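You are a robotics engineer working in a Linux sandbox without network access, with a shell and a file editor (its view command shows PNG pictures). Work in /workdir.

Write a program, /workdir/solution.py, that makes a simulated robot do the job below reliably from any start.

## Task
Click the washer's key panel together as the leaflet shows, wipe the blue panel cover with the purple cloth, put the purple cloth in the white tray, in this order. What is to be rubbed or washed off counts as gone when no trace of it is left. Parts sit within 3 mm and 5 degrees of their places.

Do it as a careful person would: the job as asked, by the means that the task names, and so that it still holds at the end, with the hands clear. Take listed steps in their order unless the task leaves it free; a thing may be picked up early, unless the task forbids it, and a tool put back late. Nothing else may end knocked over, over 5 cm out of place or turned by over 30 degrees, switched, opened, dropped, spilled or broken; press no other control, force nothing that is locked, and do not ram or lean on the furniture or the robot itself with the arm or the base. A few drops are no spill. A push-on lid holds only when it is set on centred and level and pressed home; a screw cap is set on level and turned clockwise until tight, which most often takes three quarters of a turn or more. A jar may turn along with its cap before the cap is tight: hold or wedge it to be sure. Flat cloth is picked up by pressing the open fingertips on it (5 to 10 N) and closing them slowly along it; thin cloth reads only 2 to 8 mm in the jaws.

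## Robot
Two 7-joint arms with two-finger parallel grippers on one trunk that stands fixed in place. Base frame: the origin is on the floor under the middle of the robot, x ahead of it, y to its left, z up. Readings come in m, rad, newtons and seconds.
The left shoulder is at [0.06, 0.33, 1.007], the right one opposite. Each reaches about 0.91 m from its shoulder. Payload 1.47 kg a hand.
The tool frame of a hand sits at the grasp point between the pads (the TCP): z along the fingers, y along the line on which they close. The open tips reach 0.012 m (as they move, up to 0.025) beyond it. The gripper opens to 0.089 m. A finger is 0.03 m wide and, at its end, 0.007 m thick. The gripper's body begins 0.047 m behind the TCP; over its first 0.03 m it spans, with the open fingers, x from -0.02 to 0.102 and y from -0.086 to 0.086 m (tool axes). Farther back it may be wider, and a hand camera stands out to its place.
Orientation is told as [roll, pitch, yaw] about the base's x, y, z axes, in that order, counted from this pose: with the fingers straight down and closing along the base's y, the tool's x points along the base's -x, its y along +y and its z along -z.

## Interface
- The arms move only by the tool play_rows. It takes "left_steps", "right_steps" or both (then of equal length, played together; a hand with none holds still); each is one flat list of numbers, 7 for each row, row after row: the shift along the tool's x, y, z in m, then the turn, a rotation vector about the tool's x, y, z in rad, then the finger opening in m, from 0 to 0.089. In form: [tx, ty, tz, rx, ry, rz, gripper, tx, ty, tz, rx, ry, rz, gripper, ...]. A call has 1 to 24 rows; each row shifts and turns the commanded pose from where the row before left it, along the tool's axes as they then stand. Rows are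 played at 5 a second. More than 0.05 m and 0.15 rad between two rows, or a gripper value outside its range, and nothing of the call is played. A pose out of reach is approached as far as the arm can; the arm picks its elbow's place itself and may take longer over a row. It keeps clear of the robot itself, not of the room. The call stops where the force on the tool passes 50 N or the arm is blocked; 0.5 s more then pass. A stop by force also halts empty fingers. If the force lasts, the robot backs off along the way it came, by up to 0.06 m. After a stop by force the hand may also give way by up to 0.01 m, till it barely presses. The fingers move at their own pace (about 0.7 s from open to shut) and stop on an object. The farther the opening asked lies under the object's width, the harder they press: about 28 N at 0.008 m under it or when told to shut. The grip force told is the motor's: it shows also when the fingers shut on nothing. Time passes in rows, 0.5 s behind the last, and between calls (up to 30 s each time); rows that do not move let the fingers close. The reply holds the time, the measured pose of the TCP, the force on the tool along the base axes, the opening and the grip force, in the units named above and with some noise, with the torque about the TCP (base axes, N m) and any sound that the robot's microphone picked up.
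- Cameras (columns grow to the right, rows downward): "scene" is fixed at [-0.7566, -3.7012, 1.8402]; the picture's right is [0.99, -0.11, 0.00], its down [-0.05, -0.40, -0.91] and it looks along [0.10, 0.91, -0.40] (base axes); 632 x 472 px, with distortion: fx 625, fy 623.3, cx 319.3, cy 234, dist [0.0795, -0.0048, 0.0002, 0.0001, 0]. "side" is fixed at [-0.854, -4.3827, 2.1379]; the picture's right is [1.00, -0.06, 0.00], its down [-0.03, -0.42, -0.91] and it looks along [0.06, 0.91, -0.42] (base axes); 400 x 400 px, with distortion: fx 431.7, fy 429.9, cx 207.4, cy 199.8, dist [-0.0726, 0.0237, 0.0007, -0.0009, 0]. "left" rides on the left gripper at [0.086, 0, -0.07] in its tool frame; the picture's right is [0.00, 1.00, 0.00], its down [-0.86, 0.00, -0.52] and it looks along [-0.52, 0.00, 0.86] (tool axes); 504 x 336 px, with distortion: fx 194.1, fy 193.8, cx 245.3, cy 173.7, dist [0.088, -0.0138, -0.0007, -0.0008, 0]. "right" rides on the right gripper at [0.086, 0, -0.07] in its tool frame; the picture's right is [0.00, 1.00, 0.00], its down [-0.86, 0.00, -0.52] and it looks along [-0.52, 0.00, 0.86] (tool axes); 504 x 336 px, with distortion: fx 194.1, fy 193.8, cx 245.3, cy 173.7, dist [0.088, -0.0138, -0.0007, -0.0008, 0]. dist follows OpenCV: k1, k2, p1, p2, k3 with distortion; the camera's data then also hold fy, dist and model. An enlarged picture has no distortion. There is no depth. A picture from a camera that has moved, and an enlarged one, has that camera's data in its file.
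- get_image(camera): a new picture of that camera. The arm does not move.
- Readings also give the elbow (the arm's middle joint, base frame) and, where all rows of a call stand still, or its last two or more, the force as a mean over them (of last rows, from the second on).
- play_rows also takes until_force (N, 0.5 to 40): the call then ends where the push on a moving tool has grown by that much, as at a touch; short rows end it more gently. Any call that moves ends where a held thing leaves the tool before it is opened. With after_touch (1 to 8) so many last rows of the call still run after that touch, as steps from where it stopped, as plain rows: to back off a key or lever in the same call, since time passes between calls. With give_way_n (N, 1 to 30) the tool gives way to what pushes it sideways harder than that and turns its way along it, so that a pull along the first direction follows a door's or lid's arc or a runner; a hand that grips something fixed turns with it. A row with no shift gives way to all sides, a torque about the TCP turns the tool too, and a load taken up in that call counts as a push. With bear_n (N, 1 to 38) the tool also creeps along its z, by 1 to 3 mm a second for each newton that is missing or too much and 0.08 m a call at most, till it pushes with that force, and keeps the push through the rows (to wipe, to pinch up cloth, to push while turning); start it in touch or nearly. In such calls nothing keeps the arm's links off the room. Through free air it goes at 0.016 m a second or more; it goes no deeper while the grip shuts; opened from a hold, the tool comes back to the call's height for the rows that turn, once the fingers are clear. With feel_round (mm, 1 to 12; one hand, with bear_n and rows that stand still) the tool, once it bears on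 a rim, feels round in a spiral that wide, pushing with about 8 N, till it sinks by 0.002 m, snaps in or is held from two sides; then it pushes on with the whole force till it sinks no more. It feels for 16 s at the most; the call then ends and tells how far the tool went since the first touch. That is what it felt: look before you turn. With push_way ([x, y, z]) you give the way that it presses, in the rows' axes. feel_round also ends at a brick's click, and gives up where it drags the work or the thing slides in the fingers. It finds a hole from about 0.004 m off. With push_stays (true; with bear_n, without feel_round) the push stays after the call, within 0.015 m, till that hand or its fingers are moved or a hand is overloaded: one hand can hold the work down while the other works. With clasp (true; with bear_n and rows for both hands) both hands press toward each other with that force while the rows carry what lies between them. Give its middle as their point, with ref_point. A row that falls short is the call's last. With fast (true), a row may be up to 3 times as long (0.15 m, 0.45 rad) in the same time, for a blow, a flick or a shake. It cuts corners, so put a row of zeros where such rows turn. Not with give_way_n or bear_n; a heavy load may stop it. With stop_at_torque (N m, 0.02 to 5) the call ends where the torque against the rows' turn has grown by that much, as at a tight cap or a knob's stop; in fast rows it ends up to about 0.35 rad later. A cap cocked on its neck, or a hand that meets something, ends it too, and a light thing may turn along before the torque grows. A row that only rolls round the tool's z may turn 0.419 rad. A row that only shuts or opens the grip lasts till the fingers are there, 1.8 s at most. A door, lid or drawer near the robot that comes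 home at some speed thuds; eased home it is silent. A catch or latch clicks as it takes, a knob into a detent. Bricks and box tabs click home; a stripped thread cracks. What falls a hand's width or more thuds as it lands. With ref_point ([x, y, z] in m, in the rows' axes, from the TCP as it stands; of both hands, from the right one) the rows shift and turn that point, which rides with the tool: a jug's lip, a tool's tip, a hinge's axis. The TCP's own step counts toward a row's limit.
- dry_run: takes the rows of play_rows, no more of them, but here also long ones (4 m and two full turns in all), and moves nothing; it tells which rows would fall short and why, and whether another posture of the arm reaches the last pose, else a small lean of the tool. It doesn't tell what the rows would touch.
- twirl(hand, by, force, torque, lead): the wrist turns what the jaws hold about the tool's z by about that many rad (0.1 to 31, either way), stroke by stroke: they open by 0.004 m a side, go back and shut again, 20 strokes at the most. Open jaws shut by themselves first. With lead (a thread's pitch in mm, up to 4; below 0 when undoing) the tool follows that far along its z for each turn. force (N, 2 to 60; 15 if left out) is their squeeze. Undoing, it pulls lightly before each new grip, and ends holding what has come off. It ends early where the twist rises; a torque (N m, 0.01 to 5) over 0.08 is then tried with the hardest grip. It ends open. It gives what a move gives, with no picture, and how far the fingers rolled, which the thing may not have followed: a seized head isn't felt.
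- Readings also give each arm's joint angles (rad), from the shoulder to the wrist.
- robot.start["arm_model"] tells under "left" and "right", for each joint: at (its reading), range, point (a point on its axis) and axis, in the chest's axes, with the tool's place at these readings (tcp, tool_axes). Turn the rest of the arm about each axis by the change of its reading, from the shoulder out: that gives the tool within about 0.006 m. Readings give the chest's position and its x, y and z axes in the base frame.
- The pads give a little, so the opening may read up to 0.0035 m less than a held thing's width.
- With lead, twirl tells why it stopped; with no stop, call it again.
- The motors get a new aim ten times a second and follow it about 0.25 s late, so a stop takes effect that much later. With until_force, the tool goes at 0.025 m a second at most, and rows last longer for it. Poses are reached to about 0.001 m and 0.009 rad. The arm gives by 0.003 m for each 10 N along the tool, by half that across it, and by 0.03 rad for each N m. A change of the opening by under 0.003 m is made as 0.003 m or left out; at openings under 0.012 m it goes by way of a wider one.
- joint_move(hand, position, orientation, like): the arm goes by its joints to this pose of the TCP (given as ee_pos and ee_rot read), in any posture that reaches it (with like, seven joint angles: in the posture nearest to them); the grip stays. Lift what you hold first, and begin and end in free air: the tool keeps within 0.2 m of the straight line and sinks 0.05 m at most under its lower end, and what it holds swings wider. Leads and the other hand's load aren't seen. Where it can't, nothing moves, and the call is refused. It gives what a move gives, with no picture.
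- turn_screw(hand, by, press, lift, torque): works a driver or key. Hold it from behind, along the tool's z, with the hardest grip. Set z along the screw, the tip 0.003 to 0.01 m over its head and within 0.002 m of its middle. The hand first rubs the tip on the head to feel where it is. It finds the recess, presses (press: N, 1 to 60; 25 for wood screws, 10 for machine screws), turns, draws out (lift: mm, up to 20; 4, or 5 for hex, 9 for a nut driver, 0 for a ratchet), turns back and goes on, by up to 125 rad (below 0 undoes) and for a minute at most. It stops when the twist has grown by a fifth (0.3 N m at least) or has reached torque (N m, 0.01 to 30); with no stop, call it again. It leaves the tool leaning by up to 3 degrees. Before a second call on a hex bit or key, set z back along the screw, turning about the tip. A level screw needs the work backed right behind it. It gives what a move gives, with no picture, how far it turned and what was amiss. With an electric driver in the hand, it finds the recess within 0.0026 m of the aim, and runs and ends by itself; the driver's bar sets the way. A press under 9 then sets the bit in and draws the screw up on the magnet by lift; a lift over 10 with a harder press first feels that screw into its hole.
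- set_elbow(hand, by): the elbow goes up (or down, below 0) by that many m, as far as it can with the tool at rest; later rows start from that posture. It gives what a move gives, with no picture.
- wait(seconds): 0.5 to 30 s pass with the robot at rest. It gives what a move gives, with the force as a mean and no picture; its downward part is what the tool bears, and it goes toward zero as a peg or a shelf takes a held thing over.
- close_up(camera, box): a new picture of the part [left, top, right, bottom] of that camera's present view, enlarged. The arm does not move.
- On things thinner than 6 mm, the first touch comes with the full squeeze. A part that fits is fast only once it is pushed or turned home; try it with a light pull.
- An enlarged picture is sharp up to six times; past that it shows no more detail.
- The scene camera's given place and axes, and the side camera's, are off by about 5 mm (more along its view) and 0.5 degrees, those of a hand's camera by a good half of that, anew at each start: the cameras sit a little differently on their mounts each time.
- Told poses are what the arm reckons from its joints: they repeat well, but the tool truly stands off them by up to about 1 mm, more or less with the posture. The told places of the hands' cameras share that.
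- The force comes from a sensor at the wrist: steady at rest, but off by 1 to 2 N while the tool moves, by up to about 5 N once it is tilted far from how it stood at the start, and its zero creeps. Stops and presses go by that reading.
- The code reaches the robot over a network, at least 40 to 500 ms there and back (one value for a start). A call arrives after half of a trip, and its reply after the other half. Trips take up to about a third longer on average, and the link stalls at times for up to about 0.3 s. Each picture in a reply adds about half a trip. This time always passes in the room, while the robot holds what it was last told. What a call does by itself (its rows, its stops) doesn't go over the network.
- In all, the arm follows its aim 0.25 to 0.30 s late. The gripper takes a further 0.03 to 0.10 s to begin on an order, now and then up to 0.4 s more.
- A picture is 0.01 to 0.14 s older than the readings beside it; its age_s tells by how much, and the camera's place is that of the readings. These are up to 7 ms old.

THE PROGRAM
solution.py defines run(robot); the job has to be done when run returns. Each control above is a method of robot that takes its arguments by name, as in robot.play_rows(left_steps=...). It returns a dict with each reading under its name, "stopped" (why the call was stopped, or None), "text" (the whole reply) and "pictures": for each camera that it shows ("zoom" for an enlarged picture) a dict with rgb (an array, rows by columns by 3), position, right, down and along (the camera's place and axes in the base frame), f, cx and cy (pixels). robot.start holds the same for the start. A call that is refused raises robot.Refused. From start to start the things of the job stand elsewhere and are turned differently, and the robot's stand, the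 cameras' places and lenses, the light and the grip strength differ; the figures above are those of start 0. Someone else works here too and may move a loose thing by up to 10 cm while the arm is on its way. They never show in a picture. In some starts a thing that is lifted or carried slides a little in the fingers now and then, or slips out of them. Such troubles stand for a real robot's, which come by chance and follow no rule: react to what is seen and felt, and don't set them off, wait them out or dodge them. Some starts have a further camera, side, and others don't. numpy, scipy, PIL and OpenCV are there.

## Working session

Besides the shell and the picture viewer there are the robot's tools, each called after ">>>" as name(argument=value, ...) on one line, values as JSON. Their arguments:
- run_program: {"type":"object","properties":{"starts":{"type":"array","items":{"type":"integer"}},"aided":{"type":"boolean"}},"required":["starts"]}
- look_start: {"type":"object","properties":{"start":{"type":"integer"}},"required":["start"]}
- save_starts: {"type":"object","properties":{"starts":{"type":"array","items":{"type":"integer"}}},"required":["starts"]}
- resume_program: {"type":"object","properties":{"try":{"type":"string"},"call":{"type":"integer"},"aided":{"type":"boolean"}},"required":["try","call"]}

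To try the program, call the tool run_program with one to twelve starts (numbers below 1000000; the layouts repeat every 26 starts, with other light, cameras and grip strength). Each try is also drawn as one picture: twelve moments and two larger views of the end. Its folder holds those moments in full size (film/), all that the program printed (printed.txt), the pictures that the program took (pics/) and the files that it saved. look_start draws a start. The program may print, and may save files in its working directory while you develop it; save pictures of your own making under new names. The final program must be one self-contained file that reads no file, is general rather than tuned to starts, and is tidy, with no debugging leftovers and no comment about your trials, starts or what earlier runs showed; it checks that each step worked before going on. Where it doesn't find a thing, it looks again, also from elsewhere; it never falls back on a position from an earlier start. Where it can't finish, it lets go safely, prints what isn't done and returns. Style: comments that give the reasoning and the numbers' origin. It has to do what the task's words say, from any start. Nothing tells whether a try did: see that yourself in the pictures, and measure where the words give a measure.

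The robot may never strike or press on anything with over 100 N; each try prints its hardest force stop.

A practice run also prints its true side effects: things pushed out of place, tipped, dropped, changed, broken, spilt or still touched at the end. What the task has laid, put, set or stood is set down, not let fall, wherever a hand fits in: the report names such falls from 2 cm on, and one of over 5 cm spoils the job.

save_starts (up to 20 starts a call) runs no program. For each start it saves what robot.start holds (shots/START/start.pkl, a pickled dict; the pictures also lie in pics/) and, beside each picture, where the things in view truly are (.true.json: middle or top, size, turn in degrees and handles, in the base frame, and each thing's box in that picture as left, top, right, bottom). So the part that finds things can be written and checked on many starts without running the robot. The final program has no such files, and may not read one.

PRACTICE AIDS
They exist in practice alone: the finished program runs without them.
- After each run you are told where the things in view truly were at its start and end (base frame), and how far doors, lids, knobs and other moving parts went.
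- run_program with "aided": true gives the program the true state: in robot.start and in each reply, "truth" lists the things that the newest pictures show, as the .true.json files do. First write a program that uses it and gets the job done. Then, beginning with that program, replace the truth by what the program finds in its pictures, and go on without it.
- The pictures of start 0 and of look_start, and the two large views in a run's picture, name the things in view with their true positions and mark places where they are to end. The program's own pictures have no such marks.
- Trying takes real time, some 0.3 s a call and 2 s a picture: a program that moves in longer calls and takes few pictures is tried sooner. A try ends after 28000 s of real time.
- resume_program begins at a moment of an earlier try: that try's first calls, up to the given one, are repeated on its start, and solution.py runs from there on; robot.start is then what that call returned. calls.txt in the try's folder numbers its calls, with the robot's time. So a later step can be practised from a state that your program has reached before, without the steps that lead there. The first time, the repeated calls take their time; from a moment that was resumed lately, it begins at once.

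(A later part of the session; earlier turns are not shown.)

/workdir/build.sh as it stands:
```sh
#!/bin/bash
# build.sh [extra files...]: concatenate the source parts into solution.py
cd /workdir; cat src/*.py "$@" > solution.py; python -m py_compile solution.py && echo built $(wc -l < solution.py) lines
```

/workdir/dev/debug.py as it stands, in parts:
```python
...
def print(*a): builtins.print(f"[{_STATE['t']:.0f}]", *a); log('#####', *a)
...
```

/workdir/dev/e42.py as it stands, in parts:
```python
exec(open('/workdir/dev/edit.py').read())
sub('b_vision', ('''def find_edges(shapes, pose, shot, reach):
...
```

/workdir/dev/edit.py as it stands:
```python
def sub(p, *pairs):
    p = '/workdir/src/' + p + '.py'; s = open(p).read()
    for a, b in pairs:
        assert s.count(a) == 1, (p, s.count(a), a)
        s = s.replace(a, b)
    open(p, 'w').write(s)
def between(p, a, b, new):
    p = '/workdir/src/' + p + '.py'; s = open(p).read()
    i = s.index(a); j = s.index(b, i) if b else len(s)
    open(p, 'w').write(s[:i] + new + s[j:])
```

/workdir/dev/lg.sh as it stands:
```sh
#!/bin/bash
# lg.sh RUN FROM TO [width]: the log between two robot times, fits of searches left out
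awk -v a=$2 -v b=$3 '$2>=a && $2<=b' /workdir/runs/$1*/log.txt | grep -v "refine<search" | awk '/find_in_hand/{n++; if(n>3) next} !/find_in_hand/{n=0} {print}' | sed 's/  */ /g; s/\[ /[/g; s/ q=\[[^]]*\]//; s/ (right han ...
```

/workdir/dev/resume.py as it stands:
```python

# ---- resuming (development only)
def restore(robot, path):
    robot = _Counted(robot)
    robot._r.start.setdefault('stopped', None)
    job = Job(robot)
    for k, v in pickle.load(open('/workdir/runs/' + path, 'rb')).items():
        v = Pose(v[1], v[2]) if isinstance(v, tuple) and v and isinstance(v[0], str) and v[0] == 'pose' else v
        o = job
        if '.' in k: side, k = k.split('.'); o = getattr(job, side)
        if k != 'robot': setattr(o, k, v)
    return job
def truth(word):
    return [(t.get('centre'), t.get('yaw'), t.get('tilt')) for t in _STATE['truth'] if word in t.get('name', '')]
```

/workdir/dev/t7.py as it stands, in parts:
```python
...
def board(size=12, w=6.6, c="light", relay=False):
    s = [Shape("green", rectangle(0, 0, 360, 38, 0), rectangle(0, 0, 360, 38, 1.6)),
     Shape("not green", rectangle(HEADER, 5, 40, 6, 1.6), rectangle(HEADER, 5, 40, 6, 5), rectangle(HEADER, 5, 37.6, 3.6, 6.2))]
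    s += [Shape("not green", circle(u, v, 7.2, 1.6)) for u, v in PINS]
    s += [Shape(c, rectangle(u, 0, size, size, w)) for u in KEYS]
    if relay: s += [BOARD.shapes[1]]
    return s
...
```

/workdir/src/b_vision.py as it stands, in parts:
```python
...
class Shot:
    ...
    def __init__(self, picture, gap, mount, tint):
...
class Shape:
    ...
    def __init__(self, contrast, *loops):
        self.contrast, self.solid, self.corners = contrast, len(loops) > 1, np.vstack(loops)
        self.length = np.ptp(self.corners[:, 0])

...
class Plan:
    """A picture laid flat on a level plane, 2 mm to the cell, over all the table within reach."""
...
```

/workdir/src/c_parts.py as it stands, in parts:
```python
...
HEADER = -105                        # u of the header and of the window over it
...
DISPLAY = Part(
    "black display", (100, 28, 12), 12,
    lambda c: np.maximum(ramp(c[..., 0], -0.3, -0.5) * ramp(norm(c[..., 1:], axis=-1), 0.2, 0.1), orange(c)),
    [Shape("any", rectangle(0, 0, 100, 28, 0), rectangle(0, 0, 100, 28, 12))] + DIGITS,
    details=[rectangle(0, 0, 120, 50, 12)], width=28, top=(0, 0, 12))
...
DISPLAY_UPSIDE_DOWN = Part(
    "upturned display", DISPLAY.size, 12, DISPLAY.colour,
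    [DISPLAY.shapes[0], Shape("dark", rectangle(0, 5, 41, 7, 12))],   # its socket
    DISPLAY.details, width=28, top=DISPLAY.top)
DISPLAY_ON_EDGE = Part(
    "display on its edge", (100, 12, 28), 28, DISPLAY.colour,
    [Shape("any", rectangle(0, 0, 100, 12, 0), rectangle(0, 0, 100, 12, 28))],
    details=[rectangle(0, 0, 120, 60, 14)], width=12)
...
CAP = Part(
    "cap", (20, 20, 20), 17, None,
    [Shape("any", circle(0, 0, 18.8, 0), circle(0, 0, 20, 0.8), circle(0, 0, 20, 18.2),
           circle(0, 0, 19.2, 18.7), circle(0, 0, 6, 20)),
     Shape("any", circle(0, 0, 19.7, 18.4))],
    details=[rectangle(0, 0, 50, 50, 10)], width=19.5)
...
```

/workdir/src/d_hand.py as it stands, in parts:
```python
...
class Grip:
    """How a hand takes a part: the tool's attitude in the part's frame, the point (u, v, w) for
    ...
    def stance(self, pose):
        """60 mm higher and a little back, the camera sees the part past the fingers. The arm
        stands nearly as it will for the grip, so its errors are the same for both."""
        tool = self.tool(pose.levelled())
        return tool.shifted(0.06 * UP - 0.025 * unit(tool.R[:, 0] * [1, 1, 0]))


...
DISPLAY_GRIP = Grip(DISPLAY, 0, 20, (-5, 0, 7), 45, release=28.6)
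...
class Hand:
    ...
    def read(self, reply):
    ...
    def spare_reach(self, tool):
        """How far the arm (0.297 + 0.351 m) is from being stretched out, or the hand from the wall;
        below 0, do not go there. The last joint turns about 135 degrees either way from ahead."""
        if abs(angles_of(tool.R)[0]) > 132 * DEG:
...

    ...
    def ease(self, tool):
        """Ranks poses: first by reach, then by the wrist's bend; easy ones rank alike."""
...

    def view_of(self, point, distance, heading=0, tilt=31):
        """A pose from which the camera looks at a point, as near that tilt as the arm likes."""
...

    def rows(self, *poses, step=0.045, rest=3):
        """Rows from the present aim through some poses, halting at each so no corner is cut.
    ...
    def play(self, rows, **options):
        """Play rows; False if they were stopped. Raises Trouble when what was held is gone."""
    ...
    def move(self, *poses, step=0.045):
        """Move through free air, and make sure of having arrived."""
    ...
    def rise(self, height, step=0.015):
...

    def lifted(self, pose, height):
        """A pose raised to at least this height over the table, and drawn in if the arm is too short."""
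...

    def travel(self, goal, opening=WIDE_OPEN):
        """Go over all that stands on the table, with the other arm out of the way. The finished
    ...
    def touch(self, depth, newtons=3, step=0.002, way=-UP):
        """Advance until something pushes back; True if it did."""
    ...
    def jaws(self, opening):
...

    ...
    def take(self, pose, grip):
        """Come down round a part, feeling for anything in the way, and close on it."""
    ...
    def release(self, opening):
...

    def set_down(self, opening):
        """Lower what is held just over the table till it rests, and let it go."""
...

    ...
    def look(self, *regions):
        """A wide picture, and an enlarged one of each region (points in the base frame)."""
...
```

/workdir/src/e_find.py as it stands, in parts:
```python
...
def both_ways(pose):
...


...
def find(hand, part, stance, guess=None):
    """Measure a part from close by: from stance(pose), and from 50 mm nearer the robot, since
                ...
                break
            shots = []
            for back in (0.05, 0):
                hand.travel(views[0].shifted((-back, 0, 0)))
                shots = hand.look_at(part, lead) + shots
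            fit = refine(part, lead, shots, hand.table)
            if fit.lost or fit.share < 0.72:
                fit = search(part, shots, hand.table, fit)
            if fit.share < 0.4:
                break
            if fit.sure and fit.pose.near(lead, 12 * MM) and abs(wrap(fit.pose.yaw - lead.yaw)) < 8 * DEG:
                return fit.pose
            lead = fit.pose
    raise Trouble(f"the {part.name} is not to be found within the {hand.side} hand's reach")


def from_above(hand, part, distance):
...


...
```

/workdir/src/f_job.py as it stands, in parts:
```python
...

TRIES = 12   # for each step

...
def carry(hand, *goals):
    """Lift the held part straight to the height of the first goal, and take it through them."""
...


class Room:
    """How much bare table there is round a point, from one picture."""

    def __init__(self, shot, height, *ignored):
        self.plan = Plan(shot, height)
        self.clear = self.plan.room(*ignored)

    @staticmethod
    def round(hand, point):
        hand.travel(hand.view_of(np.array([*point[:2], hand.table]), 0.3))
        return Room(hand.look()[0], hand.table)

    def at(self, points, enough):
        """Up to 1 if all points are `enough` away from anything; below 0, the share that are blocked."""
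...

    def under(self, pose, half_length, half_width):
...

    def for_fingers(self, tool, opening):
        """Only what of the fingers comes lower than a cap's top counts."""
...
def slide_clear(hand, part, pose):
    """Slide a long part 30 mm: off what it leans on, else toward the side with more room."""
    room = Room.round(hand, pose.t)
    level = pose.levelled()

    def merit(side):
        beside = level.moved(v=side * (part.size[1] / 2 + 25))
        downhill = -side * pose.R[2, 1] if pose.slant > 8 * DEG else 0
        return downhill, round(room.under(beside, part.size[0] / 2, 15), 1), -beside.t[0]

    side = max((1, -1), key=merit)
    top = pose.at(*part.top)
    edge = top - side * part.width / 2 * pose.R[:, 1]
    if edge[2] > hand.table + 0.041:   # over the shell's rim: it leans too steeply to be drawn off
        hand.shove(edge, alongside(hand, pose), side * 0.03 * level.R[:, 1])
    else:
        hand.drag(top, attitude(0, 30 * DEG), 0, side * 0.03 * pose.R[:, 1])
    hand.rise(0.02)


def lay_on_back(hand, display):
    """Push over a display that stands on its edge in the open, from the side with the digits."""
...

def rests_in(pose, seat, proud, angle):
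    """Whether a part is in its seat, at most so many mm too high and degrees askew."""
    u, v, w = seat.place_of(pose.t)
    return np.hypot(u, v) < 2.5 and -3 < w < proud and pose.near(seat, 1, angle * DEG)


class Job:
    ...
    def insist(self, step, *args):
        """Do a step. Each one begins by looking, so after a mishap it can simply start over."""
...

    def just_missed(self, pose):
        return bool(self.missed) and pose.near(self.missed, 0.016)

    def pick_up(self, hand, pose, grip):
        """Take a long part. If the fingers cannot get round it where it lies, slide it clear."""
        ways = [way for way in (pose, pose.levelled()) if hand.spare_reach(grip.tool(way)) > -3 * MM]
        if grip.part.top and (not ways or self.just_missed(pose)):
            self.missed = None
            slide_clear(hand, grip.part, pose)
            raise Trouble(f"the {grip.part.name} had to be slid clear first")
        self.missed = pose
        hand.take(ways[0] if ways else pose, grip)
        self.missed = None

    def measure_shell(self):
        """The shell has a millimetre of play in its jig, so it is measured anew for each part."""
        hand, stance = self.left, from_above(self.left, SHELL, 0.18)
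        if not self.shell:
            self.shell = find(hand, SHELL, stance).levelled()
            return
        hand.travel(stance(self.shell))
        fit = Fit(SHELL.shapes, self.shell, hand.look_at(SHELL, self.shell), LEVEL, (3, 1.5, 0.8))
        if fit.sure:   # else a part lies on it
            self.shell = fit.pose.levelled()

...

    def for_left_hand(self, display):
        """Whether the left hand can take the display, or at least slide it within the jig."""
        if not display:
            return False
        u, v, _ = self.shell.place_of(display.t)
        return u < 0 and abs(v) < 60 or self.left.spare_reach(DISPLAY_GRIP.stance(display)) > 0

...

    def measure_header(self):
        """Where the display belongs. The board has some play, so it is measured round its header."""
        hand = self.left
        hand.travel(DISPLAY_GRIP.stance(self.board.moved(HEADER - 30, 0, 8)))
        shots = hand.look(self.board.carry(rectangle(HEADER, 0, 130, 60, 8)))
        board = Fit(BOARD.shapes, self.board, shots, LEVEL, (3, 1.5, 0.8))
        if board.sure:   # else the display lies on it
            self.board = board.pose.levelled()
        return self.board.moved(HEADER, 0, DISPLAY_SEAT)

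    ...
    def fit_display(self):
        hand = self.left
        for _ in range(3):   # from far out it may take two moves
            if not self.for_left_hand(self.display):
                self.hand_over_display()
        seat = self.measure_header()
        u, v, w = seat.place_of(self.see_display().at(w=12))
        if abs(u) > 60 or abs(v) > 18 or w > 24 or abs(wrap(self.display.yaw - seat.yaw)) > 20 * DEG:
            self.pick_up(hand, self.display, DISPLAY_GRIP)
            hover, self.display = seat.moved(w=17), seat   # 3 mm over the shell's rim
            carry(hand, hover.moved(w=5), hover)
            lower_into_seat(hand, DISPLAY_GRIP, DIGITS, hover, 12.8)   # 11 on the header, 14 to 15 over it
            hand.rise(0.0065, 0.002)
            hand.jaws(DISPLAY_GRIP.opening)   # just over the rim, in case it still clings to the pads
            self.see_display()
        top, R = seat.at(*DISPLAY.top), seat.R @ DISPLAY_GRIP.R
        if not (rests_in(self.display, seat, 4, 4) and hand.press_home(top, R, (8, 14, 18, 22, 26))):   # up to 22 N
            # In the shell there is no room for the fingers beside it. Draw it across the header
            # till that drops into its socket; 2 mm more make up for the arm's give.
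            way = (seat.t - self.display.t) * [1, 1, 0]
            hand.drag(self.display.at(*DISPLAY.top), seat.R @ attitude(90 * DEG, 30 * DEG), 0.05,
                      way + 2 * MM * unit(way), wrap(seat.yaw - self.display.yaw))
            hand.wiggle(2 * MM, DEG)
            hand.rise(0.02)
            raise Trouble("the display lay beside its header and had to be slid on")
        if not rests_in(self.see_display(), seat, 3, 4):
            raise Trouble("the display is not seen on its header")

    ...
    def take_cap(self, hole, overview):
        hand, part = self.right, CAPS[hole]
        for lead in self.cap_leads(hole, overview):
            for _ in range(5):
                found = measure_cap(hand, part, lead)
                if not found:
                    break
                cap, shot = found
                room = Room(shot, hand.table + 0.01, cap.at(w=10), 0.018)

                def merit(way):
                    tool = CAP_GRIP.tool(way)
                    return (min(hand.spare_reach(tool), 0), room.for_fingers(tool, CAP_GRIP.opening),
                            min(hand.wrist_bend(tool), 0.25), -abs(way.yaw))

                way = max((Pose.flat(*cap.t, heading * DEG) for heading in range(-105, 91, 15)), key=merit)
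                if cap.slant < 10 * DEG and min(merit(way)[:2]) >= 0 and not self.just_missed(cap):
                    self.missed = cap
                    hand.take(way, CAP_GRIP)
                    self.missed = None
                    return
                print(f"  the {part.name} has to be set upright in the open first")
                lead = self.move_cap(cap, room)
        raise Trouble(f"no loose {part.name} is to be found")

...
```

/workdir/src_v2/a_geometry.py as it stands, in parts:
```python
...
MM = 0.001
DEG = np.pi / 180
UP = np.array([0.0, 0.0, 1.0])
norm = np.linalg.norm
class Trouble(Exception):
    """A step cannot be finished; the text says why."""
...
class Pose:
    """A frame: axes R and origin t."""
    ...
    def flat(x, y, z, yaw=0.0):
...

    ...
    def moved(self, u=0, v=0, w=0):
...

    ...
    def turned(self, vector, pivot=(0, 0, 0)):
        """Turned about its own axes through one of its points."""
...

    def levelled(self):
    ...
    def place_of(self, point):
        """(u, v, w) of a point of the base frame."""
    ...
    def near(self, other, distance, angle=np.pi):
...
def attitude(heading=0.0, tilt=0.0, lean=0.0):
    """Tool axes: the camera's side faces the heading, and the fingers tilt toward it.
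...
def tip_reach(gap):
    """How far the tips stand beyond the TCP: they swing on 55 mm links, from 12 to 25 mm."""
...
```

View /workdir/pics/a.png

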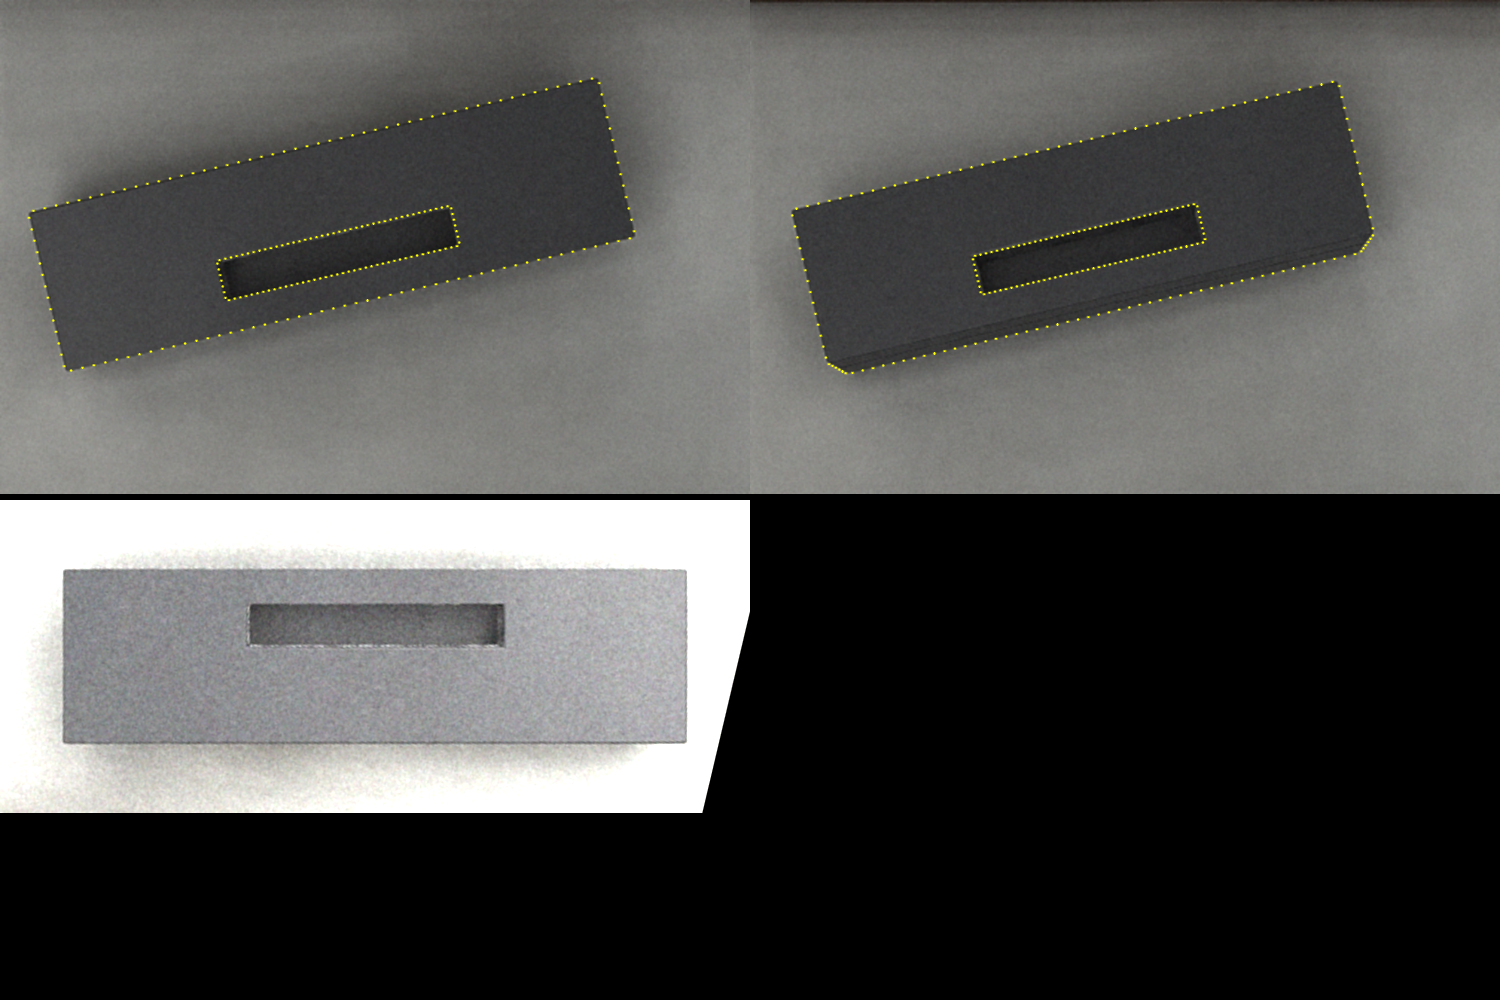

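```bash
cd /workdir; cat > dev/e43.py <<'EOF'
exec(open('/workdir/dev/edit.py').read())
sub('f_job', ('TRIES = 12 ', 'TRIES = 15 '),
('''    def round(hand, point):
        hand.travel(hand.view_of(np.array([*point[:2], hand.table]), 0.3))
        return Room(hand.look()[0], hand.table)
''', '''    def round(hand, point, *ignored):
        hand.travel(hand.view_of(np.array([*point[:2], hand.table]), 0.3))
        return Room(hand.look()[0], hand.table + 0.01, *ignored)
'''), ('''    def __init__(self, shot, height, *ignored):
        self.plan = Plan(shot, height)
''', '''    def __init__(self, hand, shot, *ignored):
        self.plan = Plan(shot, hand.table + 0.01)   # half the height of what stands about
'''), ('return Room(hand.look()[0], hand.table + 0.01, *ignored)', 'return Room(hand, hand.look()[0], *ignored)'),
('Room(shot, hand.table + 0.01, cap.at(w=10), 0.018)', 'Room(hand, shot, CAP, cap.moved(w=10))'),
('''def rests_in(''', '''def turn_over(hand, display):
    """Turn an upturned display end over end where it lies. Held by its far end, it is stood on
    the other one by tilting the hand; then, lightly held, it swivels as the hand sinks back."""
    lane = max(both_ways(display), key=lambda way: hand.ease(Pose(way.R @ attitude(0, 30 * DEG), way.t)))

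    def tool(u, w, tilt):   # by the point about which it swivels, 6 mm from the fingertips
        R = lane.R @ attitude(0, tilt * DEG)
        return Pose(R, lane.at(u, 0, w) - R[:, 2] * (tip_reach(DISPLAY.width) - 0.006))

    grip = Grip(DISPLAY, 0, 0, (40, 0, 0.5), 45)
    hand.travel(hand.lifted(grip.tool(lane), 0.09), grip.opening)
    hand.take(lane, grip)
    hand.move(tool(40, 103, 0), tool(60, 103, 82), step=0.02)
    if not hand.touch(0.025, 2):
        raise Trouble("the display's end does not meet the table")
    hand.jaws(DISPLAY.width - 2 * MM)   # about 7 N
    # Its end is 90 mm from the grip; 3 mm less keep it pressed on the table.
    hand.play(hand.rows(*(tool(48 - 87 * np.sin(a * DEG), 87 * np.cos(a * DEG) + a / 12, 80 - a / 2)
                          for a in range(0, 91, 10)), step=0.008, rest=0))
    hand.release(grip.opening)
    hand.rise(0.02)


def rests_in('''),
('''    hand.rise(0.02)
    return display.moved(v=-side * 20)
''', '''    hand.rise(0.02)
'''))
between('f_job', '    def just_missed', '    def measure_shell', '''    def just_missed(self, pose):
        return bool(self.missed) and pose.near(self.missed, 0.016, 60 * DEG)

    def pick_up(self, hand, pose, grip, blocked=False):
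        """Take a long part. If the fingers cannot get round it where it lies, slide it clear."""
        pose = max((pose, pose.levelled()), key=lambda way: min(hand.spare_reach(grip.tool(way)), 0))
        tool = grip.tool(pose)
        if grip.part.top and (blocked or hand.spare_reach(tool) < -3 * MM or self.just_missed(tool)):
            self.missed = None
            slide_clear(hand, grip.part, lying)
            raise Trouble(f"the {grip.part.name} had to be slid clear first")
        self.missed = tool
        hand.take(pose, grip)
        self.missed = None

'''.replace('def pick_up(self, hand, pose,', 'def pick_up(self, hand, lying,').replace('max((pose, pose.levelled())', 'max((lying, lying.levelled())'))
between('f_job', '    def for_left_hand', '    def measure_header', '''    def by_header(self, display):
        """Whether it lies on the header's half of the jig, where only the left hand can work."""
        u, v, _ = self.shell.place_of(display.t)
        return u < 0 and abs(v) < 50

    def left_reach(self, display):
        return min(map(self.left.spare_reach, (DISPLAY_GRIP.stance(display), DISPLAY_GRIP.tool(display.levelled()))))

    def look_for_display(self):
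        """It lies on the right at first. After a fall it may be anywhere, and any side up."""
        for part, hand in product((DISPLAY, DISPLAY_UPSIDE_DOWN, DISPLAY_ON_EDGE), (self.right, self.left)):
            try:
                self.display = find(hand, part, from_above(hand, part, 0.17), self.display)
                return hand, part
            except Trouble as trouble:
                print(f"  {trouble}")
        raise Trouble("neither hand finds the display")

    def move_display(self, hand, part, room):
        """Carry the display to a bare spot, as near as may be to where the left hand wants it.

        Far out, the hand has to tilt and point away from the shoulder. It may then come down
        askew, with the jaws wider: closing, they turn the light display straight. If a cap
        stands right beside it, it is taken off its middle.
        """
        ways = []
        for heading, tilt, (skew, u) in product((180, 0), (0, 10, 20, 32, 45), (
                (0, 0), (0, -32), (0, 32), (-15, 0), (15, 0), (-30, 0), (30, 0), (-42, 0), (42, 0))):
            pose = self.display.turned(UP * skew * DEG)
            grip = Grip(part, heading, tilt, (u - 6 * np.cos(heading * DEG), 0, part.size[2] - 10),
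                        part.size[1] + 17 + abs(skew))
            merit = (min(hand.spare_reach(grip.tool(pose)), 0.008), min(room.for_fingers(grip.tool(pose), grip.opening), 0.5),
                     -abs(skew) - abs(tilt - 8) / 2 - abs(u) / 4)
            ways.append((merit, pose, grip))
        (_, finger_room, _), pose, grip = max(ways, key=lambda way: way[0])
        room = Room.round(hand, self.shell.at(100, -140), part, self.display)

        def merit(spot):
            free = room.under(spot, 55, 32)
            return (min(hand.spare_reach(grip.tool(spot)), 0.012), min(free, 0), 100 * min(self.left_reach(spot), 0.015)
                    + free - 2 * norm(spot.t - self.shell.t) - abs(spot.yaw - self.shell.yaw))

        spot = max((Pose.flat(x, y, hand.table, self.shell.yaw + swing * DEG) for x in np.arange(0.55, 0.73, 0.01)
                    for y in np.arange(-0.3, 0.2, 0.02) for swing in (0, -12, 12, 25)), key=merit)
        hand.travel(hand.lifted(grip.tool(pose), 0.09), grip.opening)
        self.pick_up(hand, pose, grip, blocked=finger_room < 0)
        # Toward the robot first, then along the shell: just over the caps, or over the shell if need be.
        height = 30 if self.shell.place_of(pose.t)[0] > 250 else 45
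        corner = Pose.flat(min(spot.t[0], self.shell.at(v=-90)[0]), pose.t[1], hand.table, pose.yaw)
        carry(hand, corner.moved(w=height), spot.moved(w=30), spot.moved(w=10))
        hand.set_down(grip.release)
        self.display = spot

    def hand_over_display(self):
        """Only the left hand reaches the header: lay the display where that hand can take it."""
        for _ in range(5):   # from far out, or after a fall, it takes several moves
            hand, part = self.look_for_display()
            room = Room.round(hand, self.display.t, part, self.display)
            free = room.for_fingers(DISPLAY_GRIP.tool(self.display), DISPLAY_GRIP.opening) > 0
            if part is DISPLAY and (self.by_header(self.display) or free and self.left_reach(self.display) > 0):
                return
            self.move_display(hand, part, room)
            if part is DISPLAY_ON_EDGE:
                lay_on_back(hand, self.display)
            elif part is DISPLAY_UPSIDE_DOWN:
                turn_over(hand, self.display)
            elif self.left_reach(self.display) > 0:
                return
        raise Trouble("the display does not come to lie within the left hand's reach")

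''')
sub('f_job', ('''        for _ in range(3):   # from far out it may take two moves
            if not self.for_left_hand(self.display):
                self.hand_over_display()
''', '''        if not (self.display and self.by_header(self.display)):
            self.hand_over_display()
'''))
sub('e_find', ('''            if fit.share < 0.4:
                break
            if fit.sure and''', '''            if fit.share < 0.4 or fit.pose.at(w=part.size[2] / 2)[2] < hand.table:
                break
            if fit.sure and'''))
EOF
python dev/e43.py; ./build.sh; python dev/names.py; grep -n "pose.levelled().place_of" src/b_vision.py; for s in 66 69 70 71; do grep -A3 "STAGED DROP display" runs/042_start$s/log.txt | grep withdraw | cut -c1-60;  ls runs/042_start$s/state_* | sed 's/.*state_//; s/.pkl//' | sort -n | tr '\n' ' '; echo; done; tail -3 runs/042_start66/calls.txt; dev/lg.sh 042_start66 538 545 80
```

```text
built 1821 lines
undefined set()
unused {'run'}
unknown attrs {'CELL'} stored unused set()
long lines [(1470, 126)]
312:            u, v, _ = np.moveaxis(pose.levelled().place_of(self.points), -1, 0)
 113  159.8 R withdraw<insist n=7 p=[ 668.7 -145.4  831.3] a
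20 39 90 
  97  204.8 R withdraw<insist n=7 p=[ 670.1 -208.4  830.6] a
20 39 74 
 100  176.8 R withdraw<insist n=7 p=[ 670.5 -152.3  830.1] a
 220  353.0 L withdraw<insist n=5 p=[715.2   9.4 829.8] a=[-
20 41 77 
 133  244.4 R withdraw<insist n=7 p=[ 669.5 -175.5  831.9] a
 320  675.7 L withdraw<insist n=5 p=[681.2  73.5 830. ] a=[2
20 39 85 376 454 504 539 572 601 649 680 683 723 753 
407 580.7 s play_rows
408 582.2 s play_rows
409 583.8 s play_rows
 379 540.3 L carry<fit_display n=20 p=[760. 152.6 817.7] a=[-90.1 20.2 -0.1] d=[
 379 540.3 ##### the black display slipped out of the fingers
 380 541.9 L withdraw<insist n=5 p=[759.9 152.4 829.9] a=[-90. 20. -0.1] d=[-0.1
 381 543.5 L travel<measure_header n=5 p=[760.5 208.5 863.3] a=[-90. 19.9 0.1] d
 383 543.5 PIC 89 left measure_header<fit_display [(332, 504)]
 383 543.5 fit board measure_header<fit_display [760.5 49. 759.4] [-0.1 -0. -90.
```

```bash
cd /workdir; cat > dev/e44.py <<'EOF'
exec(open('/workdir/dev/edit.py').read())
sub('f_job', ('''                return hand, part
''', '''                return part
'''), ('''            hand, part = self.look_for_display()
''', '''            part = self.look_for_display()
            hand = self.left if self.display.t[1] > 0 else self.right
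'''), ('''            merit = (min(hand.spare_reach(grip.tool(pose)), 0.008), min(room.for_fingers(grip.tool(pose), grip.opening), 0.5),
''', '''            tool = grip.tool(pose)
            merit = (min(hand.spare_reach(tool), 0.008), min(room.for_fingers(tool, grip.opening), 0.5),
'''))
EOF
python dev/e44.py; cat > dev/ex28.py <<'EOF'
D = [('fit_display',)]
CASES = {159.8: ('042_start66/state_90.pkl', D), 204.8: ('042_start69/state_74.pkl', D), 353.0: ('042_start70/state_77.pkl', D),
         244.4: ('042_start71/state_85.pkl', D), 541.9: ('042_start66/state_90.pkl', D)}
def run(robot):
    t = min(CASES, key=lambda t: abs(t - robot.start['time'])); path, steps = CASES[t]
    job = restore(robot, path); _STATE['limit'] = 300
    if t == 541.9: job.display = job.board.moved(HEADER, 0, 2)
    try:
        for name, *args in steps:
            job.insist(getattr(job, name), *args); print('Done', name)
    except (Trouble, _Enough) as t: print('gave up', t)
EOF
./build.sh dev/debug.py dev/resume.py dev/ex28.py
```

```text
built 1922 lines
```

>>> resume_program(try="runs/042_start70", call=220, aided=true)

```text
start 70: the program ran to its end; ended at 1266 s after 300 calls; force stops 0; side effects: none; picture: runs/043_start70/film.png
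truly, at the start (base frame, m): green circuit board middle [0.639, 0.088, 0.747], turned -87.0 degrees; black display block middle [0.749, -0.275, 0.746], turned -60.0 degrees; blue panel cover middle [0.556, 0.07, 0.747], turned -88.0 degrees; silver key cap middle [0.532, -0.217, 0.75], turned 163.0 degrees; silver key cap middle [0.627, -0.162, 0.75], turned 168.0 degrees; silver key cap middle [0.553, -0.325, 0.75], turned 176.0 degrees; silver key cap middle [0.534, -0.156, 0.75], turned -154.0 degrees; red key cap middle [0.644, -0.205, 0.75], turned -164.0 degrees; green key cap middle [0.679, -0.292, 0.75], turned 149.0 degrees; purple cloth middle [0.62, 0.382, 0.743], its own corners [[0.53, 0.426, 0.742], [0.531, 0.425, 0.745], [0.71, 0.421, 0.745], [0.709, 0.424, 0.742]], 56% lying open; panel tray top [0.86, 0.385, 0.744], turned -90.0 degrees
truly, at the end (base frame, m): green circuit board middle [0.76, 0.05, 0.767], turned -90.0 degrees; black display block middle [0.66, 0.06, 0.746], turned 90.0 degrees; blue panel cover middle [0.556, 0.07, 0.747], turned -88.0 degrees; silver key cap middle [0.532, -0.217, 0.75], turned 163.0 degrees; silver key cap middle [0.614, -0.162, 0.75], turned 172.0 degrees; silver key cap middle [0.553, -0.325, 0.75], turned 176.0 degrees; silver key cap middle [0.534, -0.156, 0.75], turned -154.0 degrees; red key cap middle [0.614, -0.205, 0.75], turned -170.0 degrees; green key cap middle [0.679, -0.292, 0.75], turned 149.0 degrees; purple cloth middle [0.62, 0.382, 0.743], its own corners [[0.53, 0.426, 0.742], [0.531, 0.425, 0.745], [0.71, 0.421, 0.745], [0.709, 0.424, 0.742]], 56% lying open; beige panel shell middle [0.76, 0.05, 0.764], turned -90.0 degrees; leaflet middle [0.983, -0.043, 0.873], turned -95.0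 degrees; white tray middle [0.86, 0.385, 0.755], turned -90.0 degrees
[413]   the black display is not to be found within the right hand's reach
[490]   the black display is not to be found within the left hand's reach
[574]   the left arm was stopped: stopped in row 4 (left hand): the arm was blocked; the commanded pose is now the measured one
[651]   the black display is not to be found within the right hand's reach
[760]   the black display is not to be found within the left hand's reach
[854]   the left arm was stopped: stopped in row 3 (left hand): the arm was blocked (forearm on something outside); the commanded pose is now the measured one
[931]   the black display is not to be found within the right hand's reach
[1021]   the black display is not to be found within the left hand's reach
[1109]   the left arm was stopped: stopped in row 4 (left hand): the arm was blocked (forearm on something outside); the commanded pose is now the measured one
[1113]   the left arm was stopped: stopped (left hand): the arm was blocked; the commanded pose is now the measured one
[1196]   the black display is not to be found within the left hand's reach
[1266] gave up
```

>>> resume_program(try="runs/042_start69", call=97, aided=true)

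```text
start 69: the program ran to its end; ended at 332 s after 78 calls; force stops 0; side effects: none; picture: runs/044_start69/film.png
truly, at the start (base frame, m): green circuit board middle [0.66, 0.096, 0.747], turned -92.0 degrees; black display block middle [0.755, -0.232, 0.746], turned -103.0 degrees; blue panel cover middle [0.562, 0.101, 0.747], turned -84.0 degrees; silver key cap middle [0.546, -0.148, 0.75], turned -145.0 degrees; silver key cap middle [0.656, -0.125, 0.75], turned -171.0 degrees; silver key cap middle [0.528, -0.309, 0.75], turned -178.0 degrees; silver key cap middle [0.584, -0.276, 0.75], turned -148.0 degrees; red key cap middle [0.673, -0.271, 0.75], turned -169.0 degrees; green key cap middle [0.699, -0.219, 0.75], turned -153.0 degrees; purple cloth middle [0.62, 0.382, 0.743], its own corners [[0.529, 0.426, 0.742], [0.531, 0.425, 0.745], [0.71, 0.421, 0.745], [0.708, 0.424, 0.742]], 56% lying open; panel tray top [0.86, 0.385, 0.744], turned -90.0 degrees; teal t-shirt middle [0.771, -0.689, 0.742], its own corners (two of the hem, then the upper outer ends) [[0.565, -0.886, 0.742], [0.519, -0.557, 0.742], [0.85, -0.423, 0.743], [0.92, -0.923, 0.743]], the middle of its top edge [0.972, -0.661, 0.742], 100% lying open
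truly, at the end (base frame, m): green circuit board middle [0.76, 0.05, 0.767], turned -90.0 degrees; black display block middle [0.76, 0.155, 0.769], turned -90.0 degrees; blue panel cover middle [0.562, 0.101, 0.747], turned -84.0 degrees; silver key cap middle [0.546, -0.148, 0.75], turned -145.0 degrees; silver key cap middle [0.528, -0.309, 0.75], turned -178.0 degrees; silver key cap middle [0.584, -0.276, 0.75], turned -148.0 degrees; purple cloth middle [0.62, 0.382, 0.743], its own corners [[0.529, 0.426, 0.742], [0.531, 0.425, 0.745], [0.71, 0.421, 0.745], [0.708, 0.424, 0.742]], 56% lying open; panel tray top [0.86, 0.385, 0.744], turned -90.0 degrees; beige panel shell middle [0.76, 0.05, 0.764], turned -90.0 degrees; white tray middle [0.86, 0.385, 0.755], turned -90.0 degrees; leaflet middle [1.013, 0.01, 0.873], turned -104.0 degrees
[331] Done fit_display
```

```bash
cd /workdir; awk '$2>=490 && $2<=580' runs/043_start70/log.txt | grep -v "   fit\|PIC" | sed 's/  */ /g; s/\[ /[/g' | cut -c1-230;  awk '$2>=835 && $2<=860' runs/043_start70/log.txt | grep -v "   fit\|PIC" | sed 's/  */ /g; s/\[ /[/g' | cut -c1-200
```

```text
 31 503.8 R travel<survey n=7 p=[593.3 -229.9 957.2] a=[0.1 31.1 0.1] d=[0.2 0.1 0.3] gap=89.0 F=[-0.1 0.4 0.1] q=[-0.1 -0. 0.3 2.3 -0.3 0.3 0.4] e=-0.32
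 33 507.6 R travel<find n=12 p=[584.1 9.2 817.2] a=[0.1 31.1 0. ] d=[0.5 0.2 -0. ] gap=89.0 F=[-0.1 0.4 0.3] q=[0.4 0.5 0.2 1.9 -1.1 0.5 1.5] e=-0.24
 36 509.5 R travel<find n=4 p=[584.5 9.1 831. ] a=[0.1 31.1 0. ] d=[0.7 -0. -0.2] gap=89.0 F=[-0.2 0.7 0.3] q=[0.4 0.5 0.3 1.9 -1. 0.5 1.5] e=-0.25
 37 511.6 R travel<find n=7 p=[633.9 8.6 816.8] a=[0. 31. -0.2] d=[0.3 -0.4 -0.4] gap=89.0 F=[0.2 0.6 0.4] q=[0.4 0.6 0.2 1.7 -1. 0.5 1.4] e=-0.24
 40 514.4 R park<travel n=8 p=[633.5 8.5 901.1] a=[0. 31. -0.2] d=[-0.2 -0.3 -0.1] gap=89.0 F=[0. 0.6 0.1] q=[0.3 0.5 0.4 1.7 -0.8 0.6 1.2] e=-0.26
 42 519.9 L travel<round n=12 p=[632.5 7.4 933.7] a=[-0.1 30.7 0.1] d=[-0.5 0. -1.6] gap=89.0 F=[0.9 0.9 -1.6] q=[0.3 0.4 0.3 1.8 -0.7 0.6 1.1] e=0.27
 44 522.1 L travel<round n=5 p=[581.3 -49.5 934.5] a=[0. 30.8 0.1] d=[-0.7 -0.3 -0.8] gap=89.0 F=[0.8 1. -1.4] q=[0.4 0.4 0.3 1.8 -0.8 0.7 1.2] e=0.25
 46 527.3 L travel<move_display n=16 p=[670.8 3.7 829.3] a=[-76.8 9.9 0. ] d=[-0.2 0.7 -0.3] gap=44.8 F=[0.5 1.2 -1.4] q=[0. 1. 0.7 1.2 -0.5 1. -0.6] e=0.29
 47 528.7 L take<pick_up n=4 p=[671. 2.7 794.5] a=[-76.8 9.9 0. ] d=[0. -0.3 -0. ] gap=44.8 F=[0.7 1.3 -1.3] q=[0. 1. 0.7 1.2 -0.6 1. -0.6] e=0.29
 48 530.6 L touch<take n=6 p=[671.5 2.8 770.7] a=[-76.8 9.9 0. ] d=[0.5 -0.1 0.2] gap=44.8 F=[1. 1.1 -1. ] q=[0. 1.1 0.7 1.2 -0.6 0.9 -0.6] e=0.29
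 49 531.7 L take<pick_up n=2 p=[671.4 2.7 770.9] a=[-76.8 9.9 0. ] d=[0.4 -0.2 0.4] gap=44.8 F=[0.9 1.4 -1.1] q=[0. 1.1 0.7 1.2 -0.6 0.9 -0.6] e=0.29
 50 533.7 L jaws<take n=4 p=[671.4 2.7 770.8] a=[-76.8 9.9 0. ] d=[0.4 -0.2 0.3] gap=28.2 F=[0.6 1.2 -1.2] q=[0. 1.1 0.7 1.2 -0.6 0.9 -0.6] e=0.29
 52 541.5 L carry<move_display n=32 p=[660.2 65.3 778.9] a=[89.7 10. -0. ] d=[0.5 0.4 -0.1] gap=28.2 F=[0.5 0.7 -1.6] q=[0.4 0.9 0. 1.2 -0.2 1.1 2.1] e=0.21
 53 543.3 L touch<set_down n=15 p=[660.1 65.1 770.5] a=[89.7 9.9 0. ] d=[0. 0. 0.] gap=28.2 F=[0.8 0.4 -0.6] q=[0.4 0.9 0. 1.2 -0.2 1.1 2.1] e=0.21 stopped in row 6 
 54 545.0 L jaws<release n=4 p=[660.1 65.1 770.5] a=[89.7 9.9 0. ] d=[0. 0. 0.] gap=45.4 F=[0.9 0.6 -1. ] q=[0.4 0.9 0. 1.2 -0.2 1.1 2.1] e=0.21
 55 546.9 L travel<turn_over n=6 p=[660.2 64.9 829.6] a=[89.7 9.9 0. ] d=[0.1 -0.2 -0. ] gap=45.4 F=[0.8 0.4 -1.4] q=[0.4 0.9 0. 1.2 -0.2 1.2 2.1] e=0.22
 57 553.6 L travel<turn_over n=27 p=[660.1 20.6 829.4] a=[-89.8 0.1 0.1] d=[0.2 0.6 -0.2] gap=45.4 F=[0.7 1.1 -1.5] q=[0.1 1. 0.6 1.1 -0.5 1.2 -0.8] e=0.27
 58 555.1 L take<turn_over n=4 p=[659.3 20.4 789. ] a=[-89.8 0.1 0.1] d=[-0.6 0.4 0.1] gap=45.4 F=[0.6 0.6 -1.2] q=[0.1 1. 0.6 1.2 -0.6 1.1 -0.8] e=0.27
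 59 557.0 L touch<take n=6 p=[659.8 21.2 764.7] a=[-89.8 -0. 0. ] d=[0.2 1. -0.2] gap=45.4 F=[0.3 0.4 -1. ] q=[0.1 1. 0.6 1.2 -0.6 1.1 -0.8] e=0.27
 60 558.1 L take<turn_over n=2 p=[659.7 20.9 764.9] a=[-89.8 0.1 0.1] d=[0.1 0.7 -0. ] gap=45.4 F=[0.2 0.9 -1. ] q=[0.1 1. 0.6 1.2 -0.6 1.1 -0.8] e=0.27
 61 560.0 L jaws<take n=4 p=[659.7 20.8 765.1] a=[-90.3 -0. 0.1] d=[0.1 0.6 0.2] gap=28.2 F=[0.3 0.9 -1.1] q=[0.1 1. 0.6 1.2 -0.6 1.1 -0.8] e=0.27
 62 564.7 L turn_over<hand_over_display n=20 p=[660.2 18.7 845.5] a=[-89. 81.8 -1.4] d=[0.3 0.1 0.3] gap=28.2 F=[0.1 2.6 -1.1] q=[-0.7 1.7 1.4 1.6 -0.1 0.7 -1.7] e=0.47
 63 567.2 L touch<turn_over n=13 p=[660.2 18.2 832.3] a=[-89.4 81.9 -1. ] d=[0. 0. 0.] gap=28.2 F=[0. 1.7 -0.2] q=[-0.7 1.7 1.4 1.5 -0.1 0.7 -1.7] e=0.47 stopped in row 9 
 64 568.7 L jaws<turn_over n=4 p=[660.2 18.2 832.4] a=[-89.4 81.9 -1. ] d=[0. 0. 0.1] gap=28.2 F=[-0.1 1.9 -0.7] q=[-0.7 1.7 1.4 1.5 -0.1 0.7 -1.7] e=0.47
 65 570.7 L turn_over<hand_over_display n=20 p=[659.2 51.7 833.1] a=[-90.6 72.4 0.3] d=[0. 0. 0.] gap=28.2 F=[0.1 2.4 -0.7] q=[-0.7 1.5 1.3 1.6 -0.1 0.7 -1.6] e=0.49 the left forearm leant on something, up to 30 N stops so far: 1 
 66 572.4 L jaws<release n=4 p=[659.3 51.7 833.1] a=[-90.5 72.4 0.3] d=[0.1 0. 0. ] gap=44.8 F=[0.2 2.3 -0.4] q=[-0.7 1.5 1.3 1.6 -0.1 0.7 -1.6] e=0.49 the left forearm leant on something, up to 9 N stops so far: 1
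 67 574.5 L rise<turn_over n=5 p=[656.6 35.4 850.7] a=[-90.1 72.8 -0.4] d=[0. 0. 0.] gap=44.8 F=[0.7 2.6 -0.7] q=[-0.7 1.5 1.3 1.6 -0.1 0.7 -1.6] e=0.48 the left forearm leant on something, up to 46 N hardest press of base, trunk 
 67 574.5 ##### the left arm was stopped: stopped in row 4 (left hand): the arm was blocked; the commanded pose is now the measured one
 68 576.2 L park<travel n=5 p=[656.2 34.8 899.7] a=[-90.2 72.8 -0.4] d=[-0.4 -0.6 0.1] gap=44.8 F=[0.4 2.2 -0.6] q=[-0.7 1.4 1.4 1.6 -0.1 0.7 -1.6] e=0.48 the left forearm leant on something, up to 4 N hardest press of base, trunk
 153 835.4 L take<turn_over n=4 p=[659.7 19.8 789.4] a=[-90.1 0.1 0.2] d=[-0.2 -0.2 0.5] gap=45.4 F=[0.5 0.5 -1.8] q=[0.1 1. 0.6 1.2 -0.5 1.1 -0.8] e=0.27 hardest press of base, trunk or arm so far: 4
 154 837.2 L touch<take n=6 p=[660.2 19.5 765.2] a=[-90.1 0.2 0.3] d=[0.4 -0.4 0.1] gap=45.4 F=[0.5 1.2 -1.9] q=[0.1 1. 0.6 1.2 -0.6 1.1 -0.8] e=0.26 hardest press of base, trunk or arm so far: 43 N s
 155 838.3 L take<turn_over n=2 p=[659.9 19.8 764.9] a=[-90.1 0.1 0.2] d=[0.1 -0.1 -0.2] gap=45.4 F=[0.4 1.1 -1.9] q=[0.1 1. 0.6 1.2 -0.6 1.1 -0.8] e=0.26 hardest press of base, trunk or arm so far: 4
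 156 840.2 L jaws<take n=4 p=[659.8 19.7 765.1] a=[-90.1 0.1 0.2] d=[0. -0.2 -0. ] gap=28.2 F=[0.8 0.7 -1.5] q=[0.1 1. 0.6 1.2 -0.6 1.1 -0.8] e=0.26 hardest press of base, trunk or arm so far: 43 N st
 157 844.9 L turn_over<hand_over_display n=20 p=[660.9 18.2 845.1] a=[-89.2 82. -1. ] d=[1. -0.4 -0.1] gap=28.2 F=[0.1 2.7 -1.9] q=[-0.7 1.6 1.3 1.6 0. 0.7 -1.8] e=0.47 hardest press of base, trunk or
 158 847.1 L touch<turn_over n=13 p=[660.5 18.3 833.3] a=[-89. 82. -1.2] d=[0. 0. 0.] gap=28.2 F=[0.4 2.5 -0.9] q=[-0.7 1.7 1.3 1.5 -0. 0.7 -1.8] e=0.47 hardest press of base, trunk or arm so far: 43 
 159 848.6 L jaws<turn_over n=4 p=[660.5 18.3 833.2] a=[-89.2 82. -1.1] d=[0. 0. -0.1] gap=28.2 F=[0.6 2.5 -1.4] q=[-0.7 1.7 1.3 1.5 -0. 0.7 -1.8] e=0.47 hardest press of base, trunk or arm so far: 43
 160 850.7 L turn_over<hand_over_display n=20 p=[659.3 50.4 834.1] a=[-90.8 72.2 0.4] d=[0. 0. 0.] gap=28.2 F=[0.5 2.1 -1.8] q=[-0.7 1.5 1.3 1.6 -0. 0.7 -1.7] e=0.48 the left forearm leant on somethin
 161 852.4 L jaws<release n=4 p=[659.1 50. 834. ] a=[-90.8 72.2 0.4] d=[-0.2 -0.4 -0.1] gap=44.8 F=[0.4 2.1 -1.7] q=[-0.7 1.5 1.3 1.6 -0. 0.7 -1.7] e=0.48 the left forearm leant on something, up to 11
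 162 853.6 L rise<turn_over n=5 p=[655.9 44.9 847.8] a=[-91. 72.4 -0. ] d=[0. 0. 0.] gap=44.8 F=[-0.2 2.7 -1.8] q=[-0.7 1.5 1.3 1.6 -0. 0.7 -1.7] e=0.48 the left forearm leant on something, up to 52 N
 162 853.6 ##### the left arm was stopped: stopped in row 3 (left hand): the arm was blocked (forearm on something outside); the commanded pose is now the measured one
 163 854.6 L park<travel n=5 p=[654.7 41.1 862. ] a=[-90. 72.8 -1.2] d=[0. 0. 0.] gap=44.8 F=[0.3 1.7 -1.1] q=[-0.7 1.5 1.3 1.6 -0. 0.7 -1.6] e=0.48 the left forearm leant on something, up to 44 N har
```

```bash
cd /workdir; grep -l "leant on" runs/03[0-9]*/log.txt runs/04*/log.txt; for d in runs/034* runs/035* runs/042*; do awk '$3=="L"{ if (match($0,/ e=[0-9.]+/)) {e=substr($0,RSTART+3,RLENGTH-3)+0; if (e>m){m=e; w=$4}} } END{printf "%.2f %s | ", m, w}' $d/log.txt; done; echo; cat runs/034*/log.txt runs/042*/log.txt | awk '$3=="L"{ if (match($0,/ e=[0-9.]+/)) {e=substr($0,RSTART+3,RLENGTH-3)+0; if (e>0.42) print}}' | sed 's/  */ /g; s/\[ /[/g' | cut -c1-190 | awk '!s[$4]++'
```

```text
runs/043_start70/log.txt
0.40 face_forward<prepare | 0.38 travel<calibrate | 0.39 travel<calibrate | 0.38 face_forward<prepare | 0.37 travel<calibrate | 0.37 face_forward<prepare | 0.43 travel<find | 0.38 travel<smudges | 0.38 face_forward<prepare | 0.41 take<pick_up | 0.38 face_forward<prepare | 0.38 travel<smudges | 0.39 travel<calibrate | 0.38 face_forward<prepare | 0.42 travel<find | 0.37 travel<smudges | 0.42 travel<find | 0.38 travel<calibrate | 0.40 face_forward<prepare | 0.40 travel<calibrate | 0.38 travel<calibrate | 0.38 face_forward<prepare | 0.41 travel<find | 0.37 travel<calibrate | 0.37 travel<calibrate | 0.39 face_forward<prepare | 
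```

```bash
cd /workdir; cat > dev/e45.py <<'EOF'
exec(open('/workdir/dev/edit.py').read())
sub('f_job', ('''            free = room.under(spot, 55, 32)
            return (min(hand.spare_reach(grip.tool(spot)), 0.012), min(free, 0), 100 * min(self.left_reach(spot), 0.015)
                    + free - 2 * norm(spot.t - self.shell.t) - abs(spot.yaw - self.shell.yaw))
''', '''            free = room.under(spot, 55, 32)
            # One that is not face up is the right hand's work: the left elbow would meet the wall.
            reach = (self.left_reach(spot) if part is DISPLAY else
                     self.right.spare_reach(Pose(attitude(90 * DEG), spot.t + (0.02, 0.05, 0.02))))
            return (min(hand.spare_reach(grip.tool(spot)), 0.012), min(free, 0),
                    100 * min(reach, 0.015) + free - 2 * norm(spot.t - self.shell.t) - abs(spot.yaw - self.shell.yaw))
'''), ('for swing in (0, -12, 12, 25)), key=merit)', 'for swing in (0, -12, 12, 25, 180)), key=merit)'),
('lay_on_back(hand, self.display)', 'lay_on_back(self.right, self.display)'),
('turn_over(hand, self.display)', 'turn_over(self.right, self.display)'))
EOF
python dev/e45.py; ./build.sh dev/debug.py dev/resume.py dev/ex28.py
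```

```text
built 1925 lines
```

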